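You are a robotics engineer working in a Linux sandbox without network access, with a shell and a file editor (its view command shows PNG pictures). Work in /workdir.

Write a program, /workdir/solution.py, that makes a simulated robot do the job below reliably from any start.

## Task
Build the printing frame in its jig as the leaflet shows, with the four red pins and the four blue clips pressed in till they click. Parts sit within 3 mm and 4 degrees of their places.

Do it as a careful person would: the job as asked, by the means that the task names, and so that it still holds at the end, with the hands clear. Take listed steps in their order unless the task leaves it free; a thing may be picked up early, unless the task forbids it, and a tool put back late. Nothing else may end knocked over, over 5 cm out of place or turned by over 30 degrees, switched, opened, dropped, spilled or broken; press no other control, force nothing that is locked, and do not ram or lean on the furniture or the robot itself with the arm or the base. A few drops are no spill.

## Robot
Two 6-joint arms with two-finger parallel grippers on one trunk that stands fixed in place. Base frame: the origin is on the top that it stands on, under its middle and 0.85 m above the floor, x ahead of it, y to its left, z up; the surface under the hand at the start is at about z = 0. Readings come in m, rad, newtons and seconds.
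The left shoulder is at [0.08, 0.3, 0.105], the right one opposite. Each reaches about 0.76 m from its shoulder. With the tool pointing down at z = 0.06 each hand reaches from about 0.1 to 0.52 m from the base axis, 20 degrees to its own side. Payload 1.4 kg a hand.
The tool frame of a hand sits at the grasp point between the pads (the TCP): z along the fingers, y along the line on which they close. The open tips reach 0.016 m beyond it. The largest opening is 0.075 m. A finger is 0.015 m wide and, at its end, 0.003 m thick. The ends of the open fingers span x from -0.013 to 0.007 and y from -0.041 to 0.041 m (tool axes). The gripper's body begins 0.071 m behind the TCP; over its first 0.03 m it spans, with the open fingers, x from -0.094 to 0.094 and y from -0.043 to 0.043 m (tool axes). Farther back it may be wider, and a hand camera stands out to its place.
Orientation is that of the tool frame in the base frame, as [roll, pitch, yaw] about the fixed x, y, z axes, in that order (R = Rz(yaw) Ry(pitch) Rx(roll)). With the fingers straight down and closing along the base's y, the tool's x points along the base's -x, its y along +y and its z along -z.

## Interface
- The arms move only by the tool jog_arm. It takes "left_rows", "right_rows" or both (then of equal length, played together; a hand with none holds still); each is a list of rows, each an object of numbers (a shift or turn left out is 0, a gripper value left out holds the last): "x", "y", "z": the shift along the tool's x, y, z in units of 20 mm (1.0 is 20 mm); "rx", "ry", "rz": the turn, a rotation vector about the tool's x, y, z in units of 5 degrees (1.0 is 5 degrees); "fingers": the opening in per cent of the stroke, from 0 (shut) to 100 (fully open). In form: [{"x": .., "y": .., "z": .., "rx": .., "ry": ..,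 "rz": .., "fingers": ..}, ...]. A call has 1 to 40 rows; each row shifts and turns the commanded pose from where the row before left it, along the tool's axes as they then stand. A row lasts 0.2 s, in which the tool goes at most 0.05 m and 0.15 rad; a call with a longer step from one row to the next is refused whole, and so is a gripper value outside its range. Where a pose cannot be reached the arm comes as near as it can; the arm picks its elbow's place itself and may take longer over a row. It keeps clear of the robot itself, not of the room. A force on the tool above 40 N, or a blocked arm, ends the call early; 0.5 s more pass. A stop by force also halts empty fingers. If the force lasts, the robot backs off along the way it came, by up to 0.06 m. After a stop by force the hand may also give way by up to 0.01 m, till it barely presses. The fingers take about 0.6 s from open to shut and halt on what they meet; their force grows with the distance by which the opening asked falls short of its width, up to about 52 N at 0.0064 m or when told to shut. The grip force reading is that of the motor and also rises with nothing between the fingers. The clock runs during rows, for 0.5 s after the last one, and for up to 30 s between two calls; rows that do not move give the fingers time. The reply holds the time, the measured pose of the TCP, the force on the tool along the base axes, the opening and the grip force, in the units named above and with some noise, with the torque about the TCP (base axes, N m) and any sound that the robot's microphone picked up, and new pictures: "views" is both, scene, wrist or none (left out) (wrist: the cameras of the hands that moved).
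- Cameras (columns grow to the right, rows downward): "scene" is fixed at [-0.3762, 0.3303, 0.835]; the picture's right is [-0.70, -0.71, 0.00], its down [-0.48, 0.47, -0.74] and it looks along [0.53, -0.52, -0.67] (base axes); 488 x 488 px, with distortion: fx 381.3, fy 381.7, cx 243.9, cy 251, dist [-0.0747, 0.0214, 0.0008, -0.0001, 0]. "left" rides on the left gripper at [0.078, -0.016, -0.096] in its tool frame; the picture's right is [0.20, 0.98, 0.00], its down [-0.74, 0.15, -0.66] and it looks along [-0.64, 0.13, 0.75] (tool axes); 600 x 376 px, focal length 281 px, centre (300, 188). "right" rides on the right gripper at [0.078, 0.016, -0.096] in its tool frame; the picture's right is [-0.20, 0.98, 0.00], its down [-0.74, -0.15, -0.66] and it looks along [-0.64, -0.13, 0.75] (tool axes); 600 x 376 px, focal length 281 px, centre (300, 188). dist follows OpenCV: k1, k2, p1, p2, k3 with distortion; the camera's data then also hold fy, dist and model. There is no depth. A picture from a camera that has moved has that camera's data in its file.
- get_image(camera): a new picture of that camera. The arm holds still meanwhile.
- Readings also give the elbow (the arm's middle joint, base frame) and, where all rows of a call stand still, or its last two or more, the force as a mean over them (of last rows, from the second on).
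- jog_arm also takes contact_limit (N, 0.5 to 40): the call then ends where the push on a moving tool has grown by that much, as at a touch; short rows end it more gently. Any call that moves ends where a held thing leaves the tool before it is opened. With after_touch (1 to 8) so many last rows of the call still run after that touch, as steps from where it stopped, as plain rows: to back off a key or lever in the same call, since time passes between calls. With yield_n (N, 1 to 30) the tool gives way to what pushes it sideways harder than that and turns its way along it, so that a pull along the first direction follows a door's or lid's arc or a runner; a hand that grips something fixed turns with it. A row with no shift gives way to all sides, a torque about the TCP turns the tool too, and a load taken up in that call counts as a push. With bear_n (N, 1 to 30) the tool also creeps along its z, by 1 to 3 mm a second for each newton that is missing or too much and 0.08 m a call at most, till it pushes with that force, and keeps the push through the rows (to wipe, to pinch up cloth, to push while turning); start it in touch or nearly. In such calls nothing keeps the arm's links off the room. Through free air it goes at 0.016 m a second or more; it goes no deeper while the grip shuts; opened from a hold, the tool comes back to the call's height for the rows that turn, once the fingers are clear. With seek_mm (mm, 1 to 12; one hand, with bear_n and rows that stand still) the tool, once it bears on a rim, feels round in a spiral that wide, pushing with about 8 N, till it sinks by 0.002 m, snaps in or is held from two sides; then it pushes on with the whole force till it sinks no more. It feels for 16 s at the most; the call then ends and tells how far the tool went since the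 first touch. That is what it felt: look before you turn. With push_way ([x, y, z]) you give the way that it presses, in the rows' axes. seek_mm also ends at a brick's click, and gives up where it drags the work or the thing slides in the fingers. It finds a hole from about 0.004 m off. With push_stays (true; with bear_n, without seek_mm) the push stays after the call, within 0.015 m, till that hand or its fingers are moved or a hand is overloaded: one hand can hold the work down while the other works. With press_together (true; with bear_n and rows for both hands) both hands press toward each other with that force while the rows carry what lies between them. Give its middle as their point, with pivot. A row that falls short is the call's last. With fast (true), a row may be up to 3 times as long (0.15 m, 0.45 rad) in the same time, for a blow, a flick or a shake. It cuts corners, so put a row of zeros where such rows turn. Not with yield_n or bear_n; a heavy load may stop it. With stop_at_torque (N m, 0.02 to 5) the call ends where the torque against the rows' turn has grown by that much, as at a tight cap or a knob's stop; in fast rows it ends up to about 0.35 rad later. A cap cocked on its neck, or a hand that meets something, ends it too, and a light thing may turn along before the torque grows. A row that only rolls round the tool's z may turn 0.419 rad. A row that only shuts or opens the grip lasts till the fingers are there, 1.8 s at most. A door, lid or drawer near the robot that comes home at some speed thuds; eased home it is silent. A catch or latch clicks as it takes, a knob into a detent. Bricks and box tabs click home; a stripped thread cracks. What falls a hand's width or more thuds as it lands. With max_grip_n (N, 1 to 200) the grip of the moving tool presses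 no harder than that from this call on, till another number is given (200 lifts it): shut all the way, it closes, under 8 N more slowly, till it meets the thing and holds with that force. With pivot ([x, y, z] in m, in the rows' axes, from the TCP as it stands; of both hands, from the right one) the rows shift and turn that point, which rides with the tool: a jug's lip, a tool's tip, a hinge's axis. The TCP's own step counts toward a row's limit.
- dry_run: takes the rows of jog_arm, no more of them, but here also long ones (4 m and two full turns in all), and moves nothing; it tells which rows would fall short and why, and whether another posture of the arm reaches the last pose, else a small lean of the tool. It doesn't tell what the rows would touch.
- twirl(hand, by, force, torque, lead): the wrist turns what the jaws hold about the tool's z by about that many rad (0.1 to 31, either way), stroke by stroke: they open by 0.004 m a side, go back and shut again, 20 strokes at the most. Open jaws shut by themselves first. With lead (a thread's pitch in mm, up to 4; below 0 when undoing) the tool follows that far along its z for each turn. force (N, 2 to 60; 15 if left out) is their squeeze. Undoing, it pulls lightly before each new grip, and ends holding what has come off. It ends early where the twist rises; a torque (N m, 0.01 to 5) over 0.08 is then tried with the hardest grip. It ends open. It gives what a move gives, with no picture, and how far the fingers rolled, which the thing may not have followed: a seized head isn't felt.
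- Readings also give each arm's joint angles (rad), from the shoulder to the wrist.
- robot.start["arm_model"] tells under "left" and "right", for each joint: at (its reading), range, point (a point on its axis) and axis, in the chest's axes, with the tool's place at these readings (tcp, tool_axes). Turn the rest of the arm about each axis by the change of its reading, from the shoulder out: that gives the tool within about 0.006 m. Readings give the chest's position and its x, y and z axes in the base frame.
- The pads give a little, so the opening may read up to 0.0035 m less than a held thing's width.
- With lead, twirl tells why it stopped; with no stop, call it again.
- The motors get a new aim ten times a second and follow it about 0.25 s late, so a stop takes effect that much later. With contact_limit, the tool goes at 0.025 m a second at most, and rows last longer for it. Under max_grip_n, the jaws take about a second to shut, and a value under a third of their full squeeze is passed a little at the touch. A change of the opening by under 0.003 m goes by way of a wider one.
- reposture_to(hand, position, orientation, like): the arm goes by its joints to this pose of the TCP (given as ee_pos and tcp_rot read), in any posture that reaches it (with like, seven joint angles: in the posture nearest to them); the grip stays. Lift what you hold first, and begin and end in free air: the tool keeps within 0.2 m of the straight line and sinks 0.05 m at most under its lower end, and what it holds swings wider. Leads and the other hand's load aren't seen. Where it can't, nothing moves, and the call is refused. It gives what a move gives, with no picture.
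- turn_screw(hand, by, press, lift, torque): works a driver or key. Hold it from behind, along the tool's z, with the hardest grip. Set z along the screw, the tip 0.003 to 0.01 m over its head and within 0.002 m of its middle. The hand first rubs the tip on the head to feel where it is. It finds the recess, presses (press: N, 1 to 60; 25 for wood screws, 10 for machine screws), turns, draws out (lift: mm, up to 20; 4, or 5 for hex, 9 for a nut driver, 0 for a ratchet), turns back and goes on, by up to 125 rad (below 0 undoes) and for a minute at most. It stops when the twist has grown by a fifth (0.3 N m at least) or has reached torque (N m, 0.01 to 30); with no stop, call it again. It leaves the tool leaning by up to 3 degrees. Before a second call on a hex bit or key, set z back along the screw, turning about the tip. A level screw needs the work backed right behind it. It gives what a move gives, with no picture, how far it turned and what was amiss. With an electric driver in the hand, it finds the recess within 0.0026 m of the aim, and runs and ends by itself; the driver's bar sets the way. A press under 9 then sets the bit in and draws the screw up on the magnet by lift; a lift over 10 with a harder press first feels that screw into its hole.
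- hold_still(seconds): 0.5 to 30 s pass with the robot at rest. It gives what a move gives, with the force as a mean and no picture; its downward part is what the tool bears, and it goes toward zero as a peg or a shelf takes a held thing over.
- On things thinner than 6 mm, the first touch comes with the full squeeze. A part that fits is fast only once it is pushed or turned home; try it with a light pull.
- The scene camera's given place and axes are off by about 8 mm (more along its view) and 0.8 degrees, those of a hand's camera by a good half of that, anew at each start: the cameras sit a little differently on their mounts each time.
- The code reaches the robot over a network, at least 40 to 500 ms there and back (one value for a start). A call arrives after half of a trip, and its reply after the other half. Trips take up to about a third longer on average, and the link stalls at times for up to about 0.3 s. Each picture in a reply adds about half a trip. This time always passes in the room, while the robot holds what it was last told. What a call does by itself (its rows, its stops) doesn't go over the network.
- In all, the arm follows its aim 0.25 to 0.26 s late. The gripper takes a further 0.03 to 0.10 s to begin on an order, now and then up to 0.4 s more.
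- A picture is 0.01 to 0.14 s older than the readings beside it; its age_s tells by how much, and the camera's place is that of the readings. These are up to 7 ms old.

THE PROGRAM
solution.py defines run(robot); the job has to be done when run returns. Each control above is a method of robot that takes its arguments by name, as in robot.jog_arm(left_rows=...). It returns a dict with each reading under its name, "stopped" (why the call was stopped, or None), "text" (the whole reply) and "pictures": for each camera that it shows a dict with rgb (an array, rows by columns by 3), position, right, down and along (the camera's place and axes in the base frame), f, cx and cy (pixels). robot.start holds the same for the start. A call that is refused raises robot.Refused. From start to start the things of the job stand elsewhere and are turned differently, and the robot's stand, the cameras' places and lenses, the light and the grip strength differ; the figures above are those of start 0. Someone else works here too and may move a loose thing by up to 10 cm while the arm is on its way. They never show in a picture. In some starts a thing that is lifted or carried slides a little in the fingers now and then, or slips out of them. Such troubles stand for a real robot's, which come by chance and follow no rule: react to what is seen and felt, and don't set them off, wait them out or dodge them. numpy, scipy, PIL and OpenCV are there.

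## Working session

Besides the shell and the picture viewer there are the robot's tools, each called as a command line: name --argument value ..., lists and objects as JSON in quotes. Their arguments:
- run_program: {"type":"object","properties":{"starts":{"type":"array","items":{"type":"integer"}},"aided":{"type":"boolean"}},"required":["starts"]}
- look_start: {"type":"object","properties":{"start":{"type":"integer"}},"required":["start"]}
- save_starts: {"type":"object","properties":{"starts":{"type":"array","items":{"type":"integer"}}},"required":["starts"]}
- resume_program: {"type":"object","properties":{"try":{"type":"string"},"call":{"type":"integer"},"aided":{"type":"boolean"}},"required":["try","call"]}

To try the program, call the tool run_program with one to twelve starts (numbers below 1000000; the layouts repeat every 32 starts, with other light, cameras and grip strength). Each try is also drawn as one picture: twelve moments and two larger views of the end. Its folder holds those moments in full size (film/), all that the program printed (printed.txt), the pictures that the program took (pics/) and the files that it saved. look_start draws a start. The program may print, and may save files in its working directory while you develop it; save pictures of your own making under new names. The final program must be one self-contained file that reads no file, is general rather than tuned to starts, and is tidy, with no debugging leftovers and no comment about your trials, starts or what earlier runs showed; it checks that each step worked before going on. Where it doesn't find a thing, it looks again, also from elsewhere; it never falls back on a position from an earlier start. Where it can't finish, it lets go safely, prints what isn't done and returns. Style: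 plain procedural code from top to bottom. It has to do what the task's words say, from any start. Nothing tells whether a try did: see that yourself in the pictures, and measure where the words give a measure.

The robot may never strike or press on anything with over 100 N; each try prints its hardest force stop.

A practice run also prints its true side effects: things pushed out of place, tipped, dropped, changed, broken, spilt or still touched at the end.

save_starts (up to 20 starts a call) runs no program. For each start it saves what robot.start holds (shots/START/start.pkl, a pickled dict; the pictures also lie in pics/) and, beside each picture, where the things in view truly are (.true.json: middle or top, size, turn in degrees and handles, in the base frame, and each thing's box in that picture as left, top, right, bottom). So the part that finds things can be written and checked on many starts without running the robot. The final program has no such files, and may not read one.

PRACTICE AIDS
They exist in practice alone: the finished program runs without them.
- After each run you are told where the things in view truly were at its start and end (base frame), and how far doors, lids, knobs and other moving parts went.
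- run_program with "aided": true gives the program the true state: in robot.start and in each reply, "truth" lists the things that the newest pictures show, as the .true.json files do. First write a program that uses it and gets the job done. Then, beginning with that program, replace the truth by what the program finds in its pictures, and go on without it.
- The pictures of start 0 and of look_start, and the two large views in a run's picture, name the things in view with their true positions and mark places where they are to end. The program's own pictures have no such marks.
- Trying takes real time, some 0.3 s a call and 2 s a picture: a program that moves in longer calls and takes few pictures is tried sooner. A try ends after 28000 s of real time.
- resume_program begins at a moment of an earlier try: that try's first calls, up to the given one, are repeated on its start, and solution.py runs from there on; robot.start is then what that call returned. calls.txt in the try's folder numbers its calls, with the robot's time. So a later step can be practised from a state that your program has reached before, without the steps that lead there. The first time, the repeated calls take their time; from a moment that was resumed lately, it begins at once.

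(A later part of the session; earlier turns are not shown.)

```bash
cd /workdir; cat src/60_handling.py
```

```text
# ---------------------------------------------------------------- measuring at close range

def others_than(job, part):
    return [other for other in [job.jig, *job.parts]
            if other is not part and not (part.kind == "frame" and other.kind in IN_FRAME)]


def refit(job, views, part, guess, doubt, reaches=(7, 16, 35), enough=0.8):
    """Fits a part near where it is thought to be, casting wider if need be."""
    fits = []
    for reach in reaches:
        fits.append(best_fit(part.kind, views, [guess], doubt * max(1, reach / 10), reach, others_than(job, part), enough - 0.1))
        if fits[-1].quality > enough:
            break
    return max(fits, key=lambda seen: seen.quality)


def anchor(job, view):
    """Corrects a view's poses by where it shows the work, and returns what takes them back to the arm's."""
    seen = refit(job, [view], job.work, job.work.pose, np.array([1.5, 1.5, 1.5, 5, 5, 5]) * 1e-3, (6, 12), 0.7)
    if not is_good(seen, 0.45, 40):
        return np.eye(4)
    drift = seen.pose @ inverse(job.work.pose)
    view.tool, view.camera, view.slack = inverse(drift) @ view.tool, inverse(drift) @ view.camera, 0.2
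    return drift


def measure_grip(job, arm, view):
    """Notes how the load sits in the fingers. It lies flat between the pads, but may slide or swing along them.
    A pin's swing is hard to see from its end, so it is reckoned from the planned one each time."""
    kind = arm.load.kind
    if arm.gap < EMPTY_GAP:
        raise Stuck(f"the {kind} has slipped out of the fingers")
    slip = between(np.eye(4), arm.grip @ inverse(arm.planned_grip)) * (1, 0, 1, 0, kind != "pin", 0)
    guess = nudged(np.eye(4), slip) @ arm.planned_grip
    turns = 0.005 if "bar" in kind else 0.03, 0.04 if kind == "pin" else 0.08, 0.02
    doubt = carried_over(guess) * (2.5 * MM, 1 * MM, 2.5 * MM, *turns)
    seen = refit(job, [view], arm.load, view.tool @ guess, doubt, (3, 7, 16, 35), 0.58)
    if is_good(seen, 0.42, 7):
        arm.grip = inverse(view.tool) @ seen.pose
    arm.load.pose = view.tool @ arm.grip


def lose(job, part):
    """Gives up a part's pose, so that it will be searched for."""
    job.parts[:] = [other for other in job.parts if other is not part]
    job.last_loss = middle(part)[:2]


def sits(kind, place, frame, leeway, depth):
    """Whether a part with this pose has gone into its place, to within so much sideways and upward."""
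    corners = SHAPES[kind].corners if kind != "pin" else np.array([(0, 0, 2), (0, 0, 27)]) * MM
    turns = np.arange(SAME_TURNED[kind]) * 2 * np.pi / SAME_TURNED[kind]
    shifts = min((placed(inverse(place) @ frame @ flat_pose(0, 0, 0, turn), corners) - corners for turn in turns),
                 key=lambda shifts: length(shifts).max())
    sunk = 6 * MM + WAYS_IN[kind].catch
    return np.abs(shifts[:, :2]).max() < leeway and -sunk < shifts[:, 2].min() <= shifts[:, 2].max() < depth


# ---------------------------------------------------------------- picking up

def sight_loose(job, view, part):
    """Measures a loose part anew. If it fits poorly, it may lie in another way than was thought."""
    doubt = KINDS[part.kind].doubt
    seen = refit(job, [view], part, part.pose, np.r_[3 * MM, 3 * MM, 2 * MM, 0.6 * doubt[3:]])
    if credit(part.kind, seen) < 0.85:
        ground = max(lowest(part.pose, part.shape.corners), 0)
        x, y, _ = placed(part.pose, landmark(part.kind))
        guesses = ways_to_lie(part.kind, x, y, yaw_of(part.pose), ground, tumbled=tilt_of(part.pose) > 25 * DEG)
        other = best_fit(part.kind, [view], guesses, doubt, 14, others_than(job, part))
        if is_good(other, 0.7, 20) and credit(part.kind, other) > credit(part.kind, seen) + 0.05:
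            seen = other
    if not is_good(seen):
        lose(job, part)
        raise Stuck(f"the {part.kind} is no longer where it was")
    part.pose = tidied(part.kind, seen.pose)


def close_on(arm, part, tool, grasp):
    """Comes down on a part from just above, and shuts the fingers on it."""
    higher, above = backed_off(tool, 32 * MM), backed_off(tool, 18 * MM)
    arrive(arm, above, lines(arm, [higher, above], 12 * MM), 4 * MM, opening=grasp.opening)
    arrive(arm, tool, lines(arm, [tool], 5 * MM), 5 * MM, free=False)
    send(arm, [], opening=0)
    if abs(arm.gap - grasp.width) > 5 * MM:
        raise Stuck(f"the fingers missed the {part.kind}")


def pick(job, part, seat):
    """Looks at a part from just above, grasps it, lifts it and measures it in the fingers."""
    course = plan(job, part, seat, job.arms)
    arm = course.arm
    make_way(job, arm)
    for _ in range(3):
        travel(arm, backed_off(part.pose @ course.grasp.pose, HOVER), opening=course.grasp.opening, picture=True)
        sight_loose(job, look(arm), part)
        course = plan(job, part, seat, [arm])
        tool = part.pose @ course.grasp.pose
        if miss(arm, backed_off(tool, HOVER)) < 12 * MM:
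            break
    else:
        travel(arm, backed_off(tool, HOVER))
    close_on(arm, part, tool, course.grasp)
    arm.load, arm.picked_at, arm.planned_grip = part, tool_of(arm), inverse(course.grasp.held)
    arm.grip, part.seat = inverse(tool_of(arm)) @ tool @ arm.planned_grip, None
    drive(arm, lines(arm, [backed_off(tool, 35 * MM)], 6 * MM), picture=True)
    measure_grip(job, arm, look(arm))
    return course


# ---------------------------------------------------------------- putting down

def sight_goal(job, arm, goal, wary=False):
    """Measures the load and its seat in one picture, and returns the goal's pose as this arm has it.
    When wary, it does not go on if the bar that takes the load should show and is not found."""
    view = look(arm)
    measure_grip(job, arm, view)
    drift = anchor(job, view)
    arm.load.pose, base = view.tool @ arm.grip, goal.seat.base
    sight = (view.camera - goal.pose)[:3, 3]
    if base is not job.work and sight[2] > 0.55 * length(sight):
        seen = refit(job, [view], base, base.pose, np.array([1.2, 1.2, 0.3, 3, 2, 8]) * 1e-3, (4, 8), 0.7)
        if is_good(seen, 0.5) and length(between(base.pose, seen.pose)[:3]) < 5 * MM:
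            return drift @ seen.pose @ goal.offset
        if wary:
            raise Stuck(f"the {base.kind} is no longer where it was")
    return drift @ base.pose @ goal.offset


def line_up(job, arm, goal, step, wary):
    """Brings the load to this step from its goal, with a look from close by. Returns the goal's pose."""
    for _ in range(4):
        place = sight_goal(job, arm, goal, wary)
        tool = place @ step @ inverse(arm.grip)
        if miss(arm, tool) < 3 * MM:
            break
        drive(arm, lines(arm, [tool], 6 * MM), picture=True)
    settle(arm, tool, WAYS_IN[arm.load.kind].aim, 8)
    return place


def let_go(arm, nudges=()):
    """Opens the fingers a little, moves them through these shifts, and lifts them clear, with a picture."""
    tool = tool_of(arm)
    if arm.load:
        arm.load.pose, arm.load = tool @ arm.grip, None
    send(arm, [], opening=arm.gap + LET_GO_GAP + 3 * MM)
    if len(nudges):
        drive(arm, lines(arm, [pose(nudge) @ tool for nudge in nudges], 2.5 * MM), free=False)
    drive(arm, lines(arm, [backed_off(tool_of(arm), HOVER)], 8 * MM), picture=True)


def put_down(job, arm, goal):
    """Takes the load to a free place and lowers it there."""
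    travel(arm, raised(goal.pose, 15 * MM) @ inverse(arm.grip), picture=True)
    measure_grip(job, arm, look(arm))
    drive(arm, lines(arm, [raised(goal.pose, -1 * MM) @ inverse(arm.grip)], 4 * MM), free=False)


def held_end(arm):
    """The half turn, if one is needed, that brings the mesh's x to the end by which it is held."""
    return flat_pose(0, 0, 0, np.pi * (arm.load.kind == "mesh" and inverse(arm.grip)[0, 3] < 0))


def put_in(job, arm, goal):
    """Takes the load to its seat and lowers it until it is seen to have gone in.
    Each further try allows for the last one's miss, and aims a little elsewhere."""
    kind, allowance, planned_grip = arm.load.kind, np.zeros(2), arm.planned_grip
    twist = flat_pose(0, 0, 0, 0.4 * DEG * np.sin(2.4 * arm.load.failures))
    steps = twist @ held_end(arm) @ WAYS_IN[kind].steps @ held_end(arm)
    travel(arm, raised(goal.pose @ steps[0], 14 * MM) @ inverse(arm.grip), picture=True)
    for attempt, swing in enumerate(PIN_SWINGS):
        if kind == "pin":
            arm.planned_grip = pose(turn=(0, swing * DEG, 0)) @ planned_grip
        aside = flat_pose(*allowance + 0.2 * MM * attempt * np.array([np.cos(2.4 * attempt), np.sin(2.4 * attempt)]), 0)
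        place = line_up(job, arm, goal, aside @ steps[0], wary=attempt > 0)
        with contextlib.suppress(Stuck):
            drive(arm, lines(arm, place @ aside @ steps[1:] @ inverse(arm.grip), 2.5 * MM), free=False, picture=kind != "pin")
        if kind == "pin":
            bear_down(job, arm, [8])
        place = sight_goal(job, arm, goal)
        held = tool_of(arm) @ arm.grip
        if sits(kind, place, held, *WAYS_IN[kind].held):
            return
        allowance = np.clip(allowance - 0.4 * between(place, held)[:2], -1.5 * MM, 1.5 * MM)
        lift = (place @ steps[0])[2, 3] + 6 * MM - lowest(held, SHAPES[kind].corners)
        drive(arm, lines(arm, [raised(tool_of(arm), max(lift, 6 * MM))], 4 * MM), picture=True)
    raise Stuck(f"the {kind} does not go into its place")


def check_seat(job, views, part, seat):
    """Measures a part that has been let go, and notes whether it sits in its seat."""
    for view in views:
        anchor(job, view)
    seen = refit(job, views, part, part.pose, np.array([2, 2, 3, 30, 30, 20]) * 1e-3)
    part.seat, place = None, seat_pose(seat)
    if is_good(seen, 0.5):
        part.pose = seen.pose
        way = WAYS_IN[part.kind]
        if sits(part.kind, raised(place, way.catch), part.pose, *way.released):
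            part.seat, part.home = seat, part.home or not way.catch
    if part.seat and seat.base is job.jig:
        seen = refit(job, views, part, levelled(part.pose, place[2, 3]), np.array([2, 2, 0.2, 1, 1, 20]) * 1e-3, (4,))
        part.pose = levelled(seen.pose, place[2, 3])


def inspect(job, part, seat):
    """Looks at a part from several sides to tell whether it sits in its seat."""
    views = []
    for _ in range(3):
        views.append(look_down_on(job, middle(part), 0.13 + part.shape.size, views))
    check_seat(job, views, part, seat)


def slide_back(job, bar, seat):
    """Takes hold of a bar and slides it to its seat without lifting it, as one end may be pinned."""
    course = plan(job, bar, seat, job.arms)
    arm, grasp = course.arm, course.grasp
    make_way(job, arm)
    travel(arm, backed_off(bar.pose @ grasp.pose, HOVER), opening=grasp.opening, picture=True)
    drift = anchor(job, look(arm))
    close_on(arm, bar, drift @ bar.pose @ grasp.pose, grasp)
    settle(arm, drift @ seat_pose(seat) @ pose((0, 1 * MM, 0)) @ grasp.held, 1 * MM, 3, free=False)
    bar.pose = seat_pose(seat)


# ---------------------------------------------------------------- pressing

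HELD_FORCES, FORCES = (10, 16, 20, 24), (12, 18, 22, 26, 30, 34, 38)
PRESSES = np.array([flat_pose(0, 0, 0, spin * DEG) @ pose(turn=(0, np.pi + tilt * DEG, 0))
                    @ pose((np.clip(tilt / 2, -5, 5) * MM - 2.35 * MM, 0, -TIP - 0.5 * MM))
                    for spin in range(0, 360, 15) for tilt in (0, 6, -6, 12, -12, 20, -20, 28, -28)])


def bearing(arm, angles):
    """How far the aim has to lie beyond these angles for each newton that the fingertips press down."""
    frames = links(arm, angles)
    return -jacobian(frames, placed(frames[-1], (2.35 * MM, 0, TIP)))[2] / STIFFNESS


def top_of(part):
    return pose(placed(part.pose, (0, 0, part.shape.corners[:, 2].max())))


def plan_press(job, part):
    """The arm, and the tool's pose from the part's top, that suit pressing best."""
    room, options = room_round(job, part), []
    for arm in job.arms:
        tools = top_of(part) @ PRESSES
        for cost, angles, press_pose in zip(pose_costs(arm, tools, 0.0, room), angles_for(arm, tools), PRESSES):
            if np.isfinite(cost) and joint_room(arm, angles + (push := 30 * bearing(arm, angles))) > 0.03:
                cost += (length(push[3:]) / 0.12) ** 2 + 1.5 * arm.parked + 0.15 * length(angles - angles_of(arm))
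                options.append((cost, arm, press_pose))
    if not options:
        raise Stuck(f"no way to press the {part.kind} was found")
    return min(options, key=lambda option: option[0])[1:]


def heard(job, sound):
    return sum(arm.sounds.count(sound) for arm in job.arms)


def has_clicked(job):
    return heard(job, "snap") > job.clicks


def bear_down(job, arm, forces):
    """Pushes down with each force in turn until there is a click, and eases off."""
    touching, per_newton = arm.aim, bearing(arm, angles_of(arm))
    with contextlib.suppress(Stuck):
        for force in forces:
            if not has_clicked(job):
                send(arm, list(np.linspace(arm.aim, touching + force * per_newton, 3)[1:]), rest=2)
        send(arm, list(np.linspace(arm.aim, touching + 3 * per_newton, 5)[1:]))


def press(job, part, seat):
    """Presses a part with the shut fingertips. If it stays high without a click, its seat is in doubt."""
    arm, press_pose = plan_press(job, part)
    make_way(job, arm)
    travel(arm, raised(top_of(part) @ press_pose, 16 * MM), opening=0, picture=True)
    tool = anchor(job, look(arm)) @ top_of(part) @ press_pose
    settle(arm, raised(tool, 6 * MM), 1.2 * MM, 4)
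    drive(arm, lines(arm, [raised(tool, -1 * MM)], 3 * MM), free=False)
    bear_down(job, arm, FORCES)
    drive(arm, lines(arm, [raised(tool, HOVER)], 6 * MM), free=False, picture=not has_clicked(job))
    if not has_clicked(job):
        check_seat(job, [look(arm)], part, seat)
        if middle(part)[2] - placed(seat_pose(seat), part.shape.middle)[2] > 5 * MM:
            part.seat = None
        raise Stuck(f"the {part.kind} did not click")
```

```bash
cd /workdir; cat src/80_run.py; cat src/50_plans.py
```

```text
# ---------------------------------------------------------------- the job

def new_job(robot):
    """work is what the next part goes into, clicks counts those of the parts that are known to be home."""
    job = SimpleNamespace(arms=[new_arm(robot, name) for name in ("right", "left")], jig=None, work=None, parts=[],
                          ground=None, last_loss=None, clicks=0)
    for arm in job.arms:
        arm.walls = walls_round((0.25, -0.3), job.arms)
    return job


def free_hands(job):
    """After a mishap: puts back what a hand still holds, and lifts the hands clear."""
    for arm in job.arms:
        if arm.load:
            send(arm, [], opening=0)
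        if arm.load and arm.gap < EMPTY_GAP:
            arm.load.pose = tool_of(arm) @ arm.grip
            lose(job, arm.load)
            arm.load = None
        if arm.load:
            travel(arm, backed_off(arm.picked_at, 30 * MM))
            drive(arm, lines(arm, [raised(arm.picked_at, 0.5 * MM)], 5 * MM), free=False)
            let_go(arm)
        elif not arm.parked and lowest(tool_of(arm), bulk(arm)) < 50 * MM:
            let_go(arm)


def move_part(job, part, seat):
    """Takes a loose part into its seat, or else to a place from which that can be done."""
    course = pick(job, part, seat)
    arm = course.arm
    goal = best_goal(job, arm, seat, course)
    (put_in if goal.seat else put_down)(job, arm, goal)
    upright = tool_of(arm)[2, 2] < -np.cos(23 * DEG) and abs(course.grasp.held[0, 3]) < 8 * MM
    if goal.seat and WAYS_IN[part.kind].catch and upright:
        bear_down(job, arm, HELD_FORCES)
    if goal.seat and part.kind == "mesh":
        let_go(arm, MESH_NUDGES @ (goal.pose @ held_end(arm))[:3, :3].T)
        return
    let_go(arm)
    if goal.seat and not has_clicked(job):
        check_seat(job, [look(arm)], part, seat)


def realign(job, bar):
    """Looks whether a short bar has been dragged off the long bars' holes, and if so slides it back."""
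    seat = min(seats_for(job, bar.kind), key=lambda seat: length((seat_pose(seat) - bar.pose)[:3, 3]))
    for _ in range(2):
        with contextlib.suppress(Stuck):
            inspect(job, bar, seat)
            if bar.seat:
                return
            slide_back(job, bar, seat)
        free_hands(job)


def fill_seat(job, seats):
    """Gets a part home in the first of these seats, trying anew after mishaps, and returns it."""
    seat, part, mishap, vain_searches = seats[0], None, None, 0
    for _ in range(16):
        if vain_searches == 2:
            break
        try:
            free_hands(job)
            if part and near_seat(part, seat) and has_clicked(job):
                part.pose, part.seat, part.home, job.clicks = seat_pose(seat), seat, True, heard(job, "snap")
            elif seat.kind == "pin" and (mishap or not (part and part.seat)):
                realign(job, seat.base)
            if not any(part is other for other in job.parts):
                if job.last_loss is not None or not loose(job, seat.kind):
                    search(job, [seat.kind])
                    vain_searches += not loose(job, seat.kind)
                part = choose_part(job, loose(job, seat.kind), seats)
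            if near_seat(part, seat) and not part.seat:
                inspect(job, part, seat)
                part.failures += not part.seat
            if part.home:
                return part
            if part.seat:
                press(job, part, seat)
            else:
                move_part(job, part, seat)
        except (Stuck, ValueError) as trouble:
            mishap = trouble
            for arm in job.arms:
                arm.setbacks.append(tool_of(arm))
            if part:
                part.failures += 1
                if not (part.seat or near_seat(part, seat)):
                    if part.failures % 3 == 0:
                        lose(job, part)
                    part = None
    raise Stuck(mishap or f"the {seat.kind} does not stay in its place")


def popped(job):
    """How many of the pins and clips that clicked have since been heard to come undone."""
    return sum(part.home for part in stock(job, "pin") + stock(job, "clip")) - heard(job, "snap") + heard(job, "pop")


def press_again(job, parts):
    """Presses these parts in turn for as long as one has come undone, and refills a seat that one has left."""
    for part in parts:
        if popped(job) > 0 and part.home and WAYS_IN[part.kind].catch:
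            seat = part.seat
            with contextlib.suppress(Stuck):
                press(job, part, seat)
            job.clicks = heard(job, "snap")
            if not part.seat:
                part.home = False
                fill_seat(job, [seat])


def run(robot):
    job = new_job(robot)
    try:
        survey(job)
        for kind in PLACES:
            seats = seats_for(job, kind)
            for first in range(len(seats)):
                press_again(job, [fill_seat(job, seats[first:])])
        press_again(job, 2 * (stock(job, "clip") + stock(job, "pin")))
    except (Stuck, ValueError) as trouble:
        print("Gave up:", trouble)
    finish(job)


def finish(job):
    """Lets go, takes the hands clear, and tells what is left undone."""
    for step, subject in [(free_hands, job)] + [(park, arm) for arm in job.arms]:
        try:
            step(subject)
        except Stuck as trouble:
            print("The hands may not be clear:", trouble)
    undone = [f"{missing} x {kind} not fitted" for kind in PLACES
              if (missing := KINDS[kind].count - sum(part.home for part in stock(job, kind)))]
    undone += ["a pin or clip has come undone"] * (popped(job) > 0)
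    print("Not done: " + ", ".join(undone) if undone else "The frame is built.")
# ---------------------------------------------------------------- choosing grasps and goals

HOVER, LET_GO_GAP, EMPTY_GAP, DETOUR = 45 * MM, 8 * MM, 4 * MM, 6.0


def pinch(spin, tilt, depth):
    """The tool's pose from a point on which the pads close with the tips that far beyond it."""
    pad_middle = np.array([2.35 - depth / 3, 0, TIP / MM - depth]) * MM
    return flat_pose(0, 0, 0, spin * DEG) @ pose(turn=(0, np.pi + tilt * DEG, 0)) @ pose(-pad_middle)


def span(shape, tool):
    """How far the fingers have to be open, in mm, to have a part between them."""
    x, y, z = placed(inverse(tool), np.vstack([shape.corners, shape.rims[:, 0]])).T / MM
    far, near, _ = finger_cut(z)
    return 2 * np.abs(y[(z < TIP / MM) & (x > far - 1) & (x < near + 1) & (np.abs(y) < 60)]).max(initial=0)


def grasp_table(kind, pinches, depths, tilts, skews=(0,), rolls=(0,)):
    """All grasps that follow from (point, spin, width, cost), less deep or less open at a further cost.

    A skewed grasp comes down across the part, which the closing fingers then turn into the pose that is held.
    A rolled one is for a part that lies on its side or back.
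    """
    rows = []
    for (point, spin, width, cost), tilt, skew, roll, depth in itertools.product(pinches, tilts, skews, rolls, depths):
        at_point = pose(np.multiply(point, MM), (roll * DEG, 0, 0))
        tool, held = at_point @ pinch(spin + skew, tilt, depth), at_point @ pinch(spin, tilt, depth)
        needed = max(width, span(SHAPES[kind], tool)) if skew else width
        cost += abs(skew) / 15 + 0.8 * depths.index(depth)
        rows += [(tool, held, width * MM, min((needed + extra) * MM, STROKE), cost + 0.6 * (extra < 16))
                 for extra in (16, 8) if needed + extra < STROKE / MM + 2]
    return SimpleNamespace(**dict(zip(("pose", "held", "width", "opening", "cost"), map(np.array, zip(*rows)))))


def either_way(*angles):
    return sorted({sign * angle for angle in angles for sign in (1, -1)}, key=abs)


def bar_pinches(places, best=0, height=12, width=30, cost=0):
    return [((x * side, 0, height), spin, width, cost + abs(x - best) / 20)
            for x in places for spin, side in ((0, -1), (180, 1))]


def clip_pinches(places):
    return ([((x, 0, 5), spin, 22, abs(x) / 18) for x in places for spin in (0, 180)]
            + [((0, 0, 5), spin, 60, 1.5) for spin in (90, 270)])


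# For each kind: the usual grasps first, then those for a part that none of these can take.
TILTS, STEEP_TILTS = either_way(0, 10, 20, 28, 35), either_way(0, 15, 28, 35, 41, 49, 57)
MESH_PINCHES = [((x, 0, 10), spin, 12, 0) for x in (96.6, -96.6) for spin in (90, -90)]
PIN_PINCHES = [((0, 0, 27.5), spin, 18, 0) for spin in range(0, 360, 30)]
ODD_BAR_GRASPS = [(bar_pinches(either_way(0, 30, 60)), (6, 2), STEEP_TILTS, either_way(0, 12, 25)),
                  (bar_pinches(either_way(0, 30, 60, 90), height=17, cost=3), (4, 2, -1), STEEP_TILTS, either_way(0, 12)),
                  (bar_pinches(either_way(0, 50), width=24), (2, -4), TILTS, [0], either_way(90)),
                  (bar_pinches(either_way(0, 50)), (2, -3), TILTS, [0], [180])]
GRASPS = {kind: [grasp_table(kind, *recipe) for recipe in recipes] for kind, recipes in {
    "long bar": [(bar_pinches(either_way(0, 22, 45)), (6, 2), TILTS), *ODD_BAR_GRASPS],
    "short bar": [(bar_pinches((44, 20, 0, -25), 44), (6, 2), TILTS), *ODD_BAR_GRASPS],
    "mesh": [(MESH_PINCHES, (4, 2), TILTS), (MESH_PINCHES, (4, 2), STEEP_TILTS, either_way(0, 12))],
    "clip": [(clip_pinches([0]), (3, 1), TILTS),
             (clip_pinches(either_way(0, 18)), (3, 1), STEEP_TILTS, either_way(0, 10, 22, 34, 45, 55))],
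    "pin": [(PIN_PINCHES, (4.5, 2.5), TILTS + either_way(*range(40, 155, 5))),
            (PIN_PINCHES[3::6], (4.5, 2.5), either_way(*range(0, 181, 10)), either_way(10, 20, 30)),
            ([((0, 0, 11), spin, 7.8, 2) for spin in (90, 270)], (4.5, 2.5), either_way(*range(80, 181, 5)))]}.items()}
SAME_TURNED = {"long bar": 1, "short bar": 1, "mesh": 2, "clip": 2, "pin": 18}


def way_in(steps, aim, held, released, catch=0):
    """The steps (x, y, z, roll, pitch, yaw) from its goal through which a part goes in, how well it has to be lined up,
    how far off and how high it may be before and after it is let go, and how far above its seat it rests until pressed."""
    return SimpleNamespace(steps=[pose(np.multiply(step[:3], MM), np.multiply(step[3:] or (0, 0, 0), DEG)) for step in steps],
                           aim=aim * MM, held=np.multiply(held, MM), released=np.multiply(released, MM), catch=catch * MM)


# A short bar dips one end between the long bars, slides up to that one, and then lowers the other end.
# The mesh does the same with a corner of the end by which it is held, and rises a little as it slides, so as not to rub.
WAYS_IN = {"long bar": way_in([(0, 0, 13), (0, 0, -3)], 1.2, (2.8, 5), (2.8, 5)),
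           "short bar": way_in([(3, -2, 17, 0, -3.5, 0), (3, -2, 9, 0, -3.5, 0), (-2.5, -2, 9, 0, -3.5, 0),
                                (-2.5, -2, 3), (0, 0, 2), (0, 0, -1.5)], 1.2, (2.5, 5), (2.5, 5)),
           "pin": way_in([(0, 0, 17.5), (0, 0, -3)], 0.7, (8, 7.5), (4.5, 7.5), catch=8.5),
           "mesh": way_in([(-2.5, -2.5, 16, -3.5, 2, 0), (-2.5, -2.5, 6.2, -3.5, 2, 0), (5.5, 5.5, 9.4, -3.5, 2, 0.2),
                           (4, 3, 0.5, 0, 0, 0.2)], 1.5, (4, 12), (2.8, 2.2)),
           "clip": way_in([(0, 0, 11), (0, 0, -2)], 0.6, (2.2, 4.5), (2.2, 4.5), catch=2)}

# Once let go, the mesh is squared up against the near bar with one finger, and slid along it till the far end is in.
MESH_NUDGES = np.array([(10, 0, 0), (10, -6, 0), (0, -6, 0)]) * MM

# On each try at a hole, a pin is taken to have swung in the fingers by so many degrees.
PIN_SWINGS = 0, 0, 3, -3, 0, 5, -5, 0


def backed_off(tools, distance):
    """Tool poses moved as nearly straight up as the plane of the pads allows."""
    result, way = tools.copy(), (0, 0, 1) - tools[..., :3, 1] * tools[..., 2:3, 1]
    result[..., :3, 3] += distance * way / (length(way)[..., None] + 1e-9)
    return result


def room_round(job, part, tight=False):
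    """Maps of what the hand must not touch when it handles this part, and of what it had better keep off.
    In a tight spot it may brush things."""
    solid = np.maximum(relief([job.jig] + [other for other in job.parts if other is not part]), job.arms[0].walls)
    ground = np.maximum(solid, job.ground)
    hard = -widened(-solid, 5) if tight else widened(solid, 1)
    return SimpleNamespace(hard=hard, soft=widened(ground, 3) + 1.5 * MM, ground=ground)


def pose_costs(arm, tools, gaps, room, leeway=0.0):
    """How awkward each tool pose is: endless where the arm cannot get there or the hand would hit something,
    and higher near the poses in which something has gone wrong."""
    shape, gaps = tools.shape[:-2], np.broadcast_to(gaps, tools.shape[:-2]).ravel()
    tools = tools.reshape(-1, 4, 4)
    angles, above = angles_for(arm, tools), angles_for(arm, backed_off(tools, HOVER))
    margin = np.minimum(joint_room(arm, angles), joint_room(arm, above) + 0.03)
    tilt = np.arccos(np.clip(-tools[:, 2, 2], -1, 1))
    slant = np.arccos(tools[:, 2, :3] @ arm.mount[:3, 3] / length(arm.mount[:3, 3]))
    costs, possible = np.full(len(tools), np.inf), np.flatnonzero((margin > 0.05) & (tilt < 62 * DEG))
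    for some in (possible[first:first + 1000] for first in range(0, len(possible), 1000)):
        skin, clearance = hand_skin(gaps[some]), body_room(arm, angles[some])
        free = (clash(room.hard, tools[some], skin) < leeway) & (clearance > -12 * MM - 3 * leeway)
        some, skin, crowding = some[free], skin[free], np.clip(1 - clearance[free] / (20 * MM), 0, None)
        costs[some] = (0.3 * np.clip(clash(room.soft, tools[some], skin) / MM, 0, 10) + 0.06 / margin[some]
                       + 3 * tilt[some] ** 2 + 5 * np.clip(slant[some] - 0.7, 0, None) ** 2 + 0.1 * angles[some, 5] ** 2
                       + 5 * crowding ** 2)
    for setback in arm.setbacks:
        costs += 3 * np.exp(-(((tools - setback)[:, :3] / (0.4, 0.4, 0.4, 0.08)) ** 2).sum((1, 2)))
    return costs.reshape(shape)


def plan_costs(arm, grasps, starts, goals, room):
    """For each start pose and each grasp: the cost of picking the part up so and taking it to the best goal."""
    costs = pose_costs(arm, starts[:, None] @ grasps.pose, grasps.opening, room) + grasps.cost
    usable = np.isfinite(costs).any(0)
    ends = np.array([goal.pose for goal in goals])[:, None] @ grasps.held[usable]
    placing = pose_costs(arm, ends, grasps.width[usable] + LET_GO_GAP, room)
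    costs[:, usable] += np.min([row * (1.5 if goal.seat else 0.5) + goal.cost for row, goal in zip(placing, goals)], 0)
    return costs


def seat_goals(seat):
    """The poses in which a part may be let go in a seat."""
    turns = np.arange(SAME_TURNED[seat.kind]) * 2 * np.pi / SAME_TURNED[seat.kind]
    offsets = [seat.offset @ flat_pose(0, 0, WAYS_IN[seat.kind].catch, turn) for turn in turns]
    return [SimpleNamespace(pose=seat.base.pose @ offset, seat=seat, offset=offset, cost=0.0) for offset in offsets]


def resting_places(job, part, room, count=12):
    """Poses in which the part could lie free and flat near the jig: where it is now, and elsewhere well spread."""
    low, high = -widened(-room.ground, 24), widened(room.ground, 24)
    taken = widened(relief([other for other in job.parts if other is not part]), 24) > 0
    near = (MAP_X > 0.1) & (MAP_X < job.jig.pose[0, 3] + 0.2) & (np.abs(MAP_Y - job.jig.pose[1, 3]) < 0.42)
    flat = ((high - low < MM) & (high < (PLATE + 1) * MM) & near & ~taken)[::15, ::15]
    places = np.column_stack([values[::15, ::15][flat] for values in (MAP_X, MAP_Y, high)])
    lying = pose(turn=(np.pi / 2 * (part.kind == "pin"), 0, 0)) @ pose(-part.shape.middle)
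    lying = raised(lying, -lowest(lying, part.shape.corners))
    frames = np.array([pose(place) for place in places]).reshape(-1, 1, 4, 4) @ [
        flat_pose(0, 0, 0, turn * DEG) @ lying for turn in range(0, 360, 15)]
    free = clash(widened(room.ground, 5), frames, part.shape.skin[::3]) < 0.5 * MM
    chosen, worth = [], free.mean(1) * (1 - length(places - middle(part)))
    for _ in range(min(count, len(places))):
        chosen.append(worth.argmax())
        worth = np.minimum(worth, 6 * length(places - places[chosen[-1]]))
    return frames[chosen][free[chosen]]


def leans_for(part):
    """The leans (roll, pitch, spin, cost) in which a part may be let go at a station. A pin that stands on its head
    and a bar that has rolled over are let go so that they tip a quarter turn; a clip may be let go on one end."""
    if part.kind == "pin" and part.pose[2, 2] < -0.5:
        return [(18, 0, spin, 0) for spin in range(0, 360, 30)]
    if "bar" in part.kind and tilt_of(part.pose) > 40 * DEG:
        return [(roll, 0, 0, (roll / 45) ** 2) for roll in either_way(0, 35, 120)]
    return [(0, pitch, 0, abs(pitch) / 4) for pitch in either_way(0, 12 * (part.kind == "clip"))]


def station_goals(job, part, seat, room):
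    """Places to put a part down on the way, from which another grasp or the other arm gets it into its seat."""
    leans, goals = leans_for(part), []
    rests = resting_places(job, part, room)[::1 + (len(leans) > 5)]
    if not len(rests):
        return goals
    onward = np.min([plan_costs(arm, GRASPS[part.kind][0], rests, seat_goals(seat), room).min(1) for arm in job.arms], 0)
    for roll, pitch, spin, lean_cost in leans:
        leaning = rests @ pose(turn=(roll * DEG, pitch * DEG, 0)) @ flat_pose(0, 0, 0, spin * DEG)
        leaning[:, 2, 3] += lowest(rests, part.shape.corners) - lowest(leaning, part.shape.corners)
        goals += [SimpleNamespace(pose=rest, seat=None, cost=DETOUR + min(cost, 30) + lean_cost)
                  for rest, cost in zip(leaning, onward)]
    return goals


def best_grasp(arms, part, grasps, goals, room):
    """The cost, arm and grasp that are best for taking a part to one of the goals."""
    costs = np.array([plan_costs(arm, grasps, part.pose[None], goals, room)[0] for arm in arms])
    costs += [0.3 * length(np.nan_to_num(angles_for(arm, part.pose @ grasps.pose) - angles_of(arm))) for arm in arms]
    which, number = np.unravel_index(costs.argmin(), costs.shape)
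    return costs.min(), arms[which], SimpleNamespace(**{key: values[number] for key, values in vars(grasps).items()})


def choose_part(job, parts, seats):
    """The loose part that suits the first seat best, given that the others are needed for the other seats."""
    if not parts:
        raise Stuck(f"no loose {seats[0].kind} was found")
    rooms = [room_round(job, part) for part in parts]
    costs = np.array([[best_grasp(job.arms, part, GRASPS[part.kind][0], seat_goals(seat), room)[0]
                       for part, room in zip(parts, rooms)] for seat in seats[:len(parts)]])
    costs = np.minimum(costs, 25)
    costs[0] += [7 * part.failures ** 2 - 50 * near_seat(part, seats[0]) for part in parts]
    return parts[linear_sum_assignment(costs)[1][0]]


def plan(job, part, seat, arms, tight=False):
    """The arm, grasp and goals for taking a part into a seat, by way of a station if that is better."""
    room, goals = room_round(job, part, tight), seat_goals(seat)
    usual, *unusual = GRASPS[part.kind]
    cost, arm, grasp = best_grasp(arms, part, usual, goals, room)
    if cost > DETOUR + 4:
        goals += station_goals(job, part, seat, room)
        cost, arm, grasp = best_grasp(arms, part, usual, goals, room)
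    for grasps in unusual:
        if cost > 3 * DETOUR:
            cost, arm, grasp = min((cost, arm, grasp), best_grasp(arms, part, grasps, goals, room), key=lambda best: best[0])
    if np.isfinite(cost):
        return SimpleNamespace(arm=arm, grasp=grasp, goals=goals, room=room, cost=cost)
    if tight or not part.failures:
        raise Stuck(f"no way to grasp the {part.kind} was found")
    return plan(job, part, seat, arms, tight=True)


def best_goal(job, arm, seat, course):
    """The best goal for the part as it really sits in the fingers."""
    def costs(goals):
        tools = np.array([goal.pose for goal in goals]) @ inverse(arm.grip)
        placing = pose_costs(arm, tools, arm.gap + LET_GO_GAP, course.room, 2.5 * MM)
        placing += 0.02 * length(np.nan_to_num(angles_for(arm, tools) - angles_of(arm)))
        return [cost * (1.5 if goal.seat else 0.5) + goal.cost for cost, goal in zip(placing, goals)]
    goals = course.goals
    if min(costs(goals)) > course.cost + DETOUR:
        goals = seat_goals(seat) + station_goals(job, arm.load, seat, course.room)
    if not np.isfinite(min(costs(goals))):
        raise Stuck(f"the {arm.load.kind} cannot be set down as it is held")
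    return goals[np.argmin(costs(goals))]


# ---------------------------------------------------------------- the seats

def new_seat(kind, base, offset):
    """A place for a part: a pose in the frame of the jig or of the bar that takes it."""
    return SimpleNamespace(kind=kind, base=base, offset=offset)


def seat_pose(seat):
    return seat.base.pose @ seat.offset


def near_seat(part, seat):
    return length(middle(part) - placed(seat_pose(seat), part.shape.middle)) < 25 * MM


def pinned_frame(job):
    """The frame as one body, where its bars were last seen. Its parts take their poses from it."""
    in_jig, bars = inverse(job.jig.pose), [stock(job, kind) for kind in ("short bar", "long bar")]
    x, y = (np.mean([(in_jig @ bar.pose)[k, 3] for bar in bars[k]]) for k in (0, 1))
    yaw = np.mean([np.arctan(np.tan(yaw_of(in_jig @ bar.pose))) for bar in bars[1]])
    frame = new_part("frame", job.jig.pose @ flat_pose(x, y, 0, yaw))
    for part in (part for kind in IN_FRAME for part in stock(job, kind)):
        part.pose = min((frame.pose @ place for place in PLACES[part.kind]), key=lambda p: length((p - part.pose)[:3, 3]))
    return frame


def seats_for(job, kind):
    """The seats for a kind of part as the frame now stands, in the order in which they are filled."""
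    if kind == "long bar":
        seats = [new_seat(kind, job.jig, place) for place in PLACES[kind]]
    elif kind == "short bar":
        holes = np.vstack([placed(inverse(job.jig.pose) @ bar.pose, [(x * MM, 0, 0) for x in (-115, 115)])
                           for bar in stock(job, "long bar")])
        seats = []
        for side in (1, -1):
            first, last = sorted(holes[holes[:, 0] * side > 0], key=lambda hole: hole[1] * side)
            frame = flat_pose(*(first + last)[:2] / 2, PLATE * MM, np.arctan2(*(last - first)[1::-1]))
            seats.append(new_seat(kind, job.jig, frame))
    elif kind == "pin":
        seats = [new_seat(kind, bar, pose((x * MM, 0, 2 * MM))) for bar in stock(job, "short bar") for x in (-85, 85)]
    else:
        job.work = pinned_frame(job)
        seats = [new_seat(kind, job.work, place) for place in PLACES[kind]]
    return sorted(seats, key=lambda seat: seat_pose(seat)[1, 3] - 0.3 * seat_pose(seat)[0, 3])
```

```bash
cd /workdir; cat src/25_motion.py; cat src/40_survey.py
```

```text
# ---------------------------------------------------------------- moving

FRICTION = np.array([8, 2.5, 13, 21, 18, 15.5]) * 1e-3
FRICTION_PER_LEVER = np.array([0, 66, 18, 0, 0, 0]) * 1e-3
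DROOP_PER_LEVER = np.array([0, -9, -13, 0, -38, 0]) * 1e-3
STIFFNESS = np.array([80, 80, 80, 10, 10, 10])
SMALLEST_TURN = np.array([0.8, 0.8, 0.8, 1.5, 1.5, 2.5]) * 1e-3
CLEAR_HEIGHT, CARRY_HEIGHT = 80 * MM, 66 * MM


def tool_reading(arm, reply):
    turn = Rotation.from_euler("xyz", reply[arm.name + "_tcp_rot"])
    return pose(reply[arm.name + "_ee_pos"], turn.as_rotvec())


def camera_reading(picture):
    turn = Rotation.from_matrix(np.column_stack([picture[k] for k in ("right", "down", "along")]))
    return pose(picture["position"], turn.as_rotvec())


def take_readings(arm, reply):
    arm.reply = reply
    arm.readings = plain_joints(arm, tool_reading(arm, reply))
    arm.gap = reply[arm.name + "_finger_gap"]
    arm.sounds += str(reply.get("heard") or "")
    arm.picture = (reply.get("pictures") or {}).get(arm.name)


def new_arm(robot, name):
    """aim is the joints' command, bias what it needs beyond their friction, load what the hand holds."""
    arm = SimpleNamespace(robot=robot, name=name, side=1 if name == "left" else -1, errors=USUAL_ERRORS.copy(),
                          way=np.zeros(6), bias=np.zeros(6), load=None, grip=None, planned_grip=None,
                          picked_at=None, sounds="", parked=False, walls=None, setbacks=[])
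    take_readings(arm, robot.start)
    arm.mount = inverse(tool_reading(arm, robot.start)) @ camera_reading(robot.start["pictures"][name])
    regain(arm)
    return arm


def lead(arm, angles):
    """How far the aim has to be ahead of the joints for them to go on turning."""
    lever = levers(arm, angles)
    return arm.bias + DROOP_PER_LEVER * lever + arm.way * (FRICTION + FRICTION_PER_LEVER * np.abs(lever))


def regain(arm):
    """Sets the command to where the arm stands, when it is not known."""
    reply, arm.aim = arm.reply, arm.readings
    try:
        take_readings(arm, arm.robot.reposture_to(hand=arm.name, position=reply[arm.name + "_ee_pos"],
                                                  orientation=reply[arm.name + "_tcp_rot"],
                                                  like=reply[arm.name + "_joint angles"]))
    except arm.robot.Refused:
        arm.aim = arm.readings + lead(arm, arm.readings)


def send(arm, aims, opening=None, picture=False, rest=1):
    """Plays joint aims as rows, one row each unless the step is too long. Raises Stuck if they are cut short.
    The fingers move once the hand is under way."""
    rows, frame, arm.parked = [], links(arm, arm.aim)[-1], False
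    for begin, end in zip([arm.aim, *aims], aims):
        halves = np.array([links(arm, aim)[-1] for aim in np.linspace(begin, end, 3)])
        step = np.abs([between(*halves[:2]), between(*halves[1:])]).max(0) * 2
        for aim in np.linspace(begin, end, int(max(length(step[:3]) / 0.04, length(step[3:]) / 0.125)) + 2)[1:]:
            step, frame = between(frame, links(arm, aim)[-1]), links(arm, aim)[-1]
            rows.append(dict(zip(("x", "y", "z", "rx", "ry", "rz"), np.r_[step[:3] / 0.02, step[3:] / (5 * DEG)].tolist())))
    rows += [{"x": 0} for _ in range(rest)]
    if opening is not None:
        rows[len(rows) // 3]["fingers"] = float(np.clip(100 * opening / STROKE, 0, 100))
    for first in range(0, len(rows), 40):
        views = "wrist" if picture and first + 40 >= len(rows) else "none"
        try:
            take_readings(arm, arm.robot.jog_arm(**{arm.name + "_rows": rows[first:first + 40]}, views=views))
            stopped, short = arm.reply["stopped"], "short by" in arm.reply["text"]
        except arm.robot.Refused as refusal:
            stopped, short = f"refused: {refusal}", False
        if stopped or short:
            regain(arm)
        if stopped or short and (len(aims) or picture):
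            raise Stuck(f"the {arm.name} arm did not get there ({stopped or 'out of its range'})")
    arm.aim = aims[-1] if len(aims) else arm.aim


def drive(arm, path, free=True, **options):
    """Takes the joints through these true angles, each aimed ahead by its friction.

    A free move is one that should touch nothing: its error goes into the bias.
    """
    aims, here, turned = [arm.aim], angles_of(arm), np.zeros(6, bool)
    for angles in path:
        turning = np.abs(angles - here) > SMALLEST_TURN
        arm.way, here = np.where(turning, np.sign(angles - here), arm.way), np.where(turning, angles, here)
        readings = here - joint_errors(arm, arm.errors, here - arm.errors[ZERO], arm.way)
        aims.append(np.where(turning, np.clip(readings + lead(arm, here), *JOINT_RANGE), aims[-1]))
        turned |= turning
    send(arm, aims[1:], **options)
    if free:
        arm.bias = np.clip(arm.bias + 0.25 * turned * np.clip(here - angles_of(arm), -0.015, 0.015), -0.02, 0.02)


def eased(count):
    return (1 - np.cos(np.linspace(0, np.pi, count + 1)[1:])) / 2


def line(arm, begin, end, pace=12 * MM):
    """True angles along the straight line between two tool poses, as far as it can be reached."""
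    step = between(begin, end)
    way = max(length(step[:3]), 0.2 * length(step[3:]))
    if way < 0.1 * MM:
        return []
    path = angles_for(arm, np.array([nudged(begin, step * share) for share in eased(int(way / pace) + 2)]))
    return list(itertools.takewhile(lambda angles: joint_room(arm, angles) > -0.06, path))


def lines(arm, tools, pace):
    """True angles from where the tool is, straight through each of these poses."""
    return [angles for pair in zip([tool_of(arm), *tools], tools) for angles in line(arm, *pair, pace)]


def miss(arm, tool):
    """How far the worst point of the load, or else of the fingertips, is from where this tool pose would have it.
    Height counts half."""
    points = placed(arm.grip, arm.load.shape.corners) if arm.load else box_corners(box(-15, 15, -15, 15, 0, 15))
    return length((placed(tool, points) - placed(tool_of(arm), points)) * (1, 1, 0.5)).max()


def settle(arm, tool, within, tries, free=True):
    for _ in range(tries):
        if miss(arm, tool) < within:
            break
        drive(arm, lines(arm, [tool], 6 * MM), free)


def arrive(arm, tool, path, leeway, free=True, **options):
    """Follows a path to a tool pose and makes sure that the hand has got there."""
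    drive(arm, path, free, **options)
    settle(arm, tool, 1.2 * MM, 3, free)
    if miss(arm, tool) > leeway:
        raise Stuck(f"something is in the way of the {arm.name} hand")


def bulk(arm):
    """Points on the hand and on what it holds, in the tool frame."""
    points = hand_skin(arm.gap)
    return np.vstack([points, placed(arm.grip, arm.load.shape.skin)]) if arm.load else points


def lifted_clear(arm, angles, points, floor):
    """These angles, or the like with the tool raised until none of the points is under the floor's map."""
    for _ in range(30):
        tool = tool_at(arm, angles)
        lack = clash(floor, tool, points)
        if lack < 0.5 * MM:
            break
        higher = angles_for(arm, raised(tool, min(lack, 10 * MM)))
        angles = higher if joint_room(arm, higher) > 0.02 else angles - (0, 0.02, 0, 0, 0, 0)
    return angles


def crossing(arm, begin, end, points, floor):
    """A way between two postures above the floor, bowed in or out as far as the walls and the robot's body ask."""
    shares = eased(int(np.abs((end - begin) * (2, 2, 2, 1, 1, 1)).max() / (0.07 if arm.load else 0.1)) + 2)[:, None]
    walls, tried = widened(arm.walls, 12), []
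    for bow in (0, -0.2, 0.2, -0.4, 0.4, -0.7):
        path = begin + (end - begin) * shares + bow * np.sin(np.pi * shares) * (0, 1, -1.35, 0.35, 0, 0)
        path = np.array([lifted_clear(arm, angles, points, floor) for angles in path])
        depth = np.maximum(clash(walls, tool_at(arm, path), points), 15 * MM - body_room(arm, path))
        tried.append((np.clip(depth, 0, 0.03).sum() + 0.05 * abs(bow), list(path)))
        if depth.max() < 0:
            break
    return min(tried, key=lambda t: t[0])[1]


def travel(arm, tool, **options):
    """Up, across and down to a tool pose."""
    points, goal = bulk(arm), angles_for(arm, tool)
    if joint_room(arm, goal) < 0:
        raise Stuck(f"the {arm.name} arm cannot reach")
    floor = np.clip(widened(arm.walls, 12) + 18 * MM, CARRY_HEIGHT if arm.load else CLEAR_HEIGHT, CLEAR_HEIGHT + 6 * MM)
    begin, end = (lifted_clear(arm, angles, points, floor) for angles in (angles_of(arm), goal))
    path = lines(arm, [tool_at(arm, begin)], 20 * MM) + crossing(arm, begin, end, points, floor)
    drive(arm, path + line(arm, tool_at(arm, end), tool), **options)


def park(arm):
    if not arm.parked:
        travel(arm, tool_at(arm, np.array([1.3 * arm.side, 0.1, 1.35, 1.3, np.pi / 2, 0])))
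        arm.parked = True


def make_way(job, arm):
    """Parks the other arm. A stop of one arm also resets the command of the parked one."""
    for other in job.arms:
        if other is not arm:
            park(other)
    if arm.parked:
        regain(arm)
# ---------------------------------------------------------------- finding the parts

SPOTS = np.array([(x, y, 0.02) for x in np.arange(0.04, 0.7, 0.03) for y in np.arange(-0.82, 0.4, 0.03)
                  if 0.1 < np.hypot(x - FOOT[0], abs(y) - FOOT[1]) < 0.66])
NEARNESS = np.exp(-(length(SPOTS[:, None] - SPOTS) / 0.06) ** 2) / 12


def stock(job, kind):
    return [part for part in job.parts if part.kind == kind]


def loose(job, kind):
    return [part for part in stock(job, kind) if not part.seat]


def lacking(job, kind):
    return KINDS[kind].count - len(stock(job, kind))


def nearer_arm(job, point):
    return job.arms[int(point[1] > 0)]


def look_down_on(job, point, distance, avoid=()):
    arm = nearer_arm(job, point)
    make_way(job, arm)
    return look_at(arm, point, distance, avoid)


def look_over(job, wants, arm=None):
    """Takes the picture that shows most of the spots that are still wanted, and lowers their wants."""
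    focus, wanted = (NEARNESS @ wants).argmax(), wants.copy()
    wants *= 1 - 3 * NEARNESS[focus]
    arm = arm or nearer_arm(job, SPOTS[focus])
    foot = foot_of(arm)
    target = foot + (SPOTS[focus] - foot) * max(1, 0.22 / length(SPOTS[focus] - foot))
    tools, angles, _ = viewpoints(arm, target, (0.22, 0.28, 0.34, 0.42))
    worth = sight_worth(tools @ camera_on(arm, arm.errors), SPOTS)
    best = np.argmax(worth @ wanted * (1 - 0.04 * length(angles - angles_of(arm))))
    np.minimum(wants, wanted * (1 - 0.8 * worth[best]), out=wants)
    make_way(job, arm)
    travel(arm, tools[best], opening=0, picture=True)
    return look(arm)


def open_spots(job):
    return 1.0 * (job.arms[0].walls[cells(SPOTS)] < 0)


def survey(job):
    """Calibrates each arm, has it look over its side of the table, and notes the parts and the boards."""
    right, left = job.arms
    park(left)
    find_jig(job, right)
    right.walls = left.walls = walls_round(job.jig.pose[:2, 3], job.arms)
    views = []
    for arm in job.arms:
        make_way(job, arm)
        views += calibrate(job, arm, np.array([0.05, 0.05, 0.2]) * (arm is right))
        right.walls = left.walls = walls_round(job.jig.pose[:2, 3], job.arms)
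        wants = open_spots(job) * ((SPOTS[:, 1] > 0) == (arm is left))
        wants *= np.prod([1 - 0.6 * sight_worth(view.camera, SPOTS) for view in views], 0)
        while (NEARNESS @ wants).max() > 0.2:
            with contextlib.suppress(Stuck):
                views.append(look_over(job, wants, arm))
    job.ground = board_heights(views)
    for kind in KINDS:
        job.parts += find_parts(job, views, kind, fallen=False)[:lacking(job, kind)]
    search(job, KINDS)


def confirm(job, view, hint):
    """Takes up a part that one picture seems to show, if another from elsewhere bears it out."""
    pair = [view, look_down_on(job, middle(hint), 0.14 + hint.shape.size, [view])]
    job.parts += [part for part in find_parts(job, pair, hint.kind, fallen=True)
                  if length(middle(part) - middle(hint)) < 0.05][:min(1, lacking(job, hint.kind))]


def search(job, kinds):
    """Looks for the missing parts of these kinds: first where one was last known, then all over the table."""
    wants = open_spots(job)
    if job.last_loss is not None:
        wants *= 1 + 8 * np.exp(-(length(SPOTS[:, :2] - job.last_loss) / 0.14) ** 2)
    while any(lacking(job, kind) for kind in kinds) and (NEARNESS @ wants).max() > 0.08:
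        with contextlib.suppress(Stuck):
            view = look_over(job, wants)
            for kind in (kind for kind in kinds if lacking(job, kind)):
                for hint in find_parts(job, [view], kind, fallen=True)[:lacking(job, kind)]:
                    confirm(job, view, hint)
    job.last_loss = None
```

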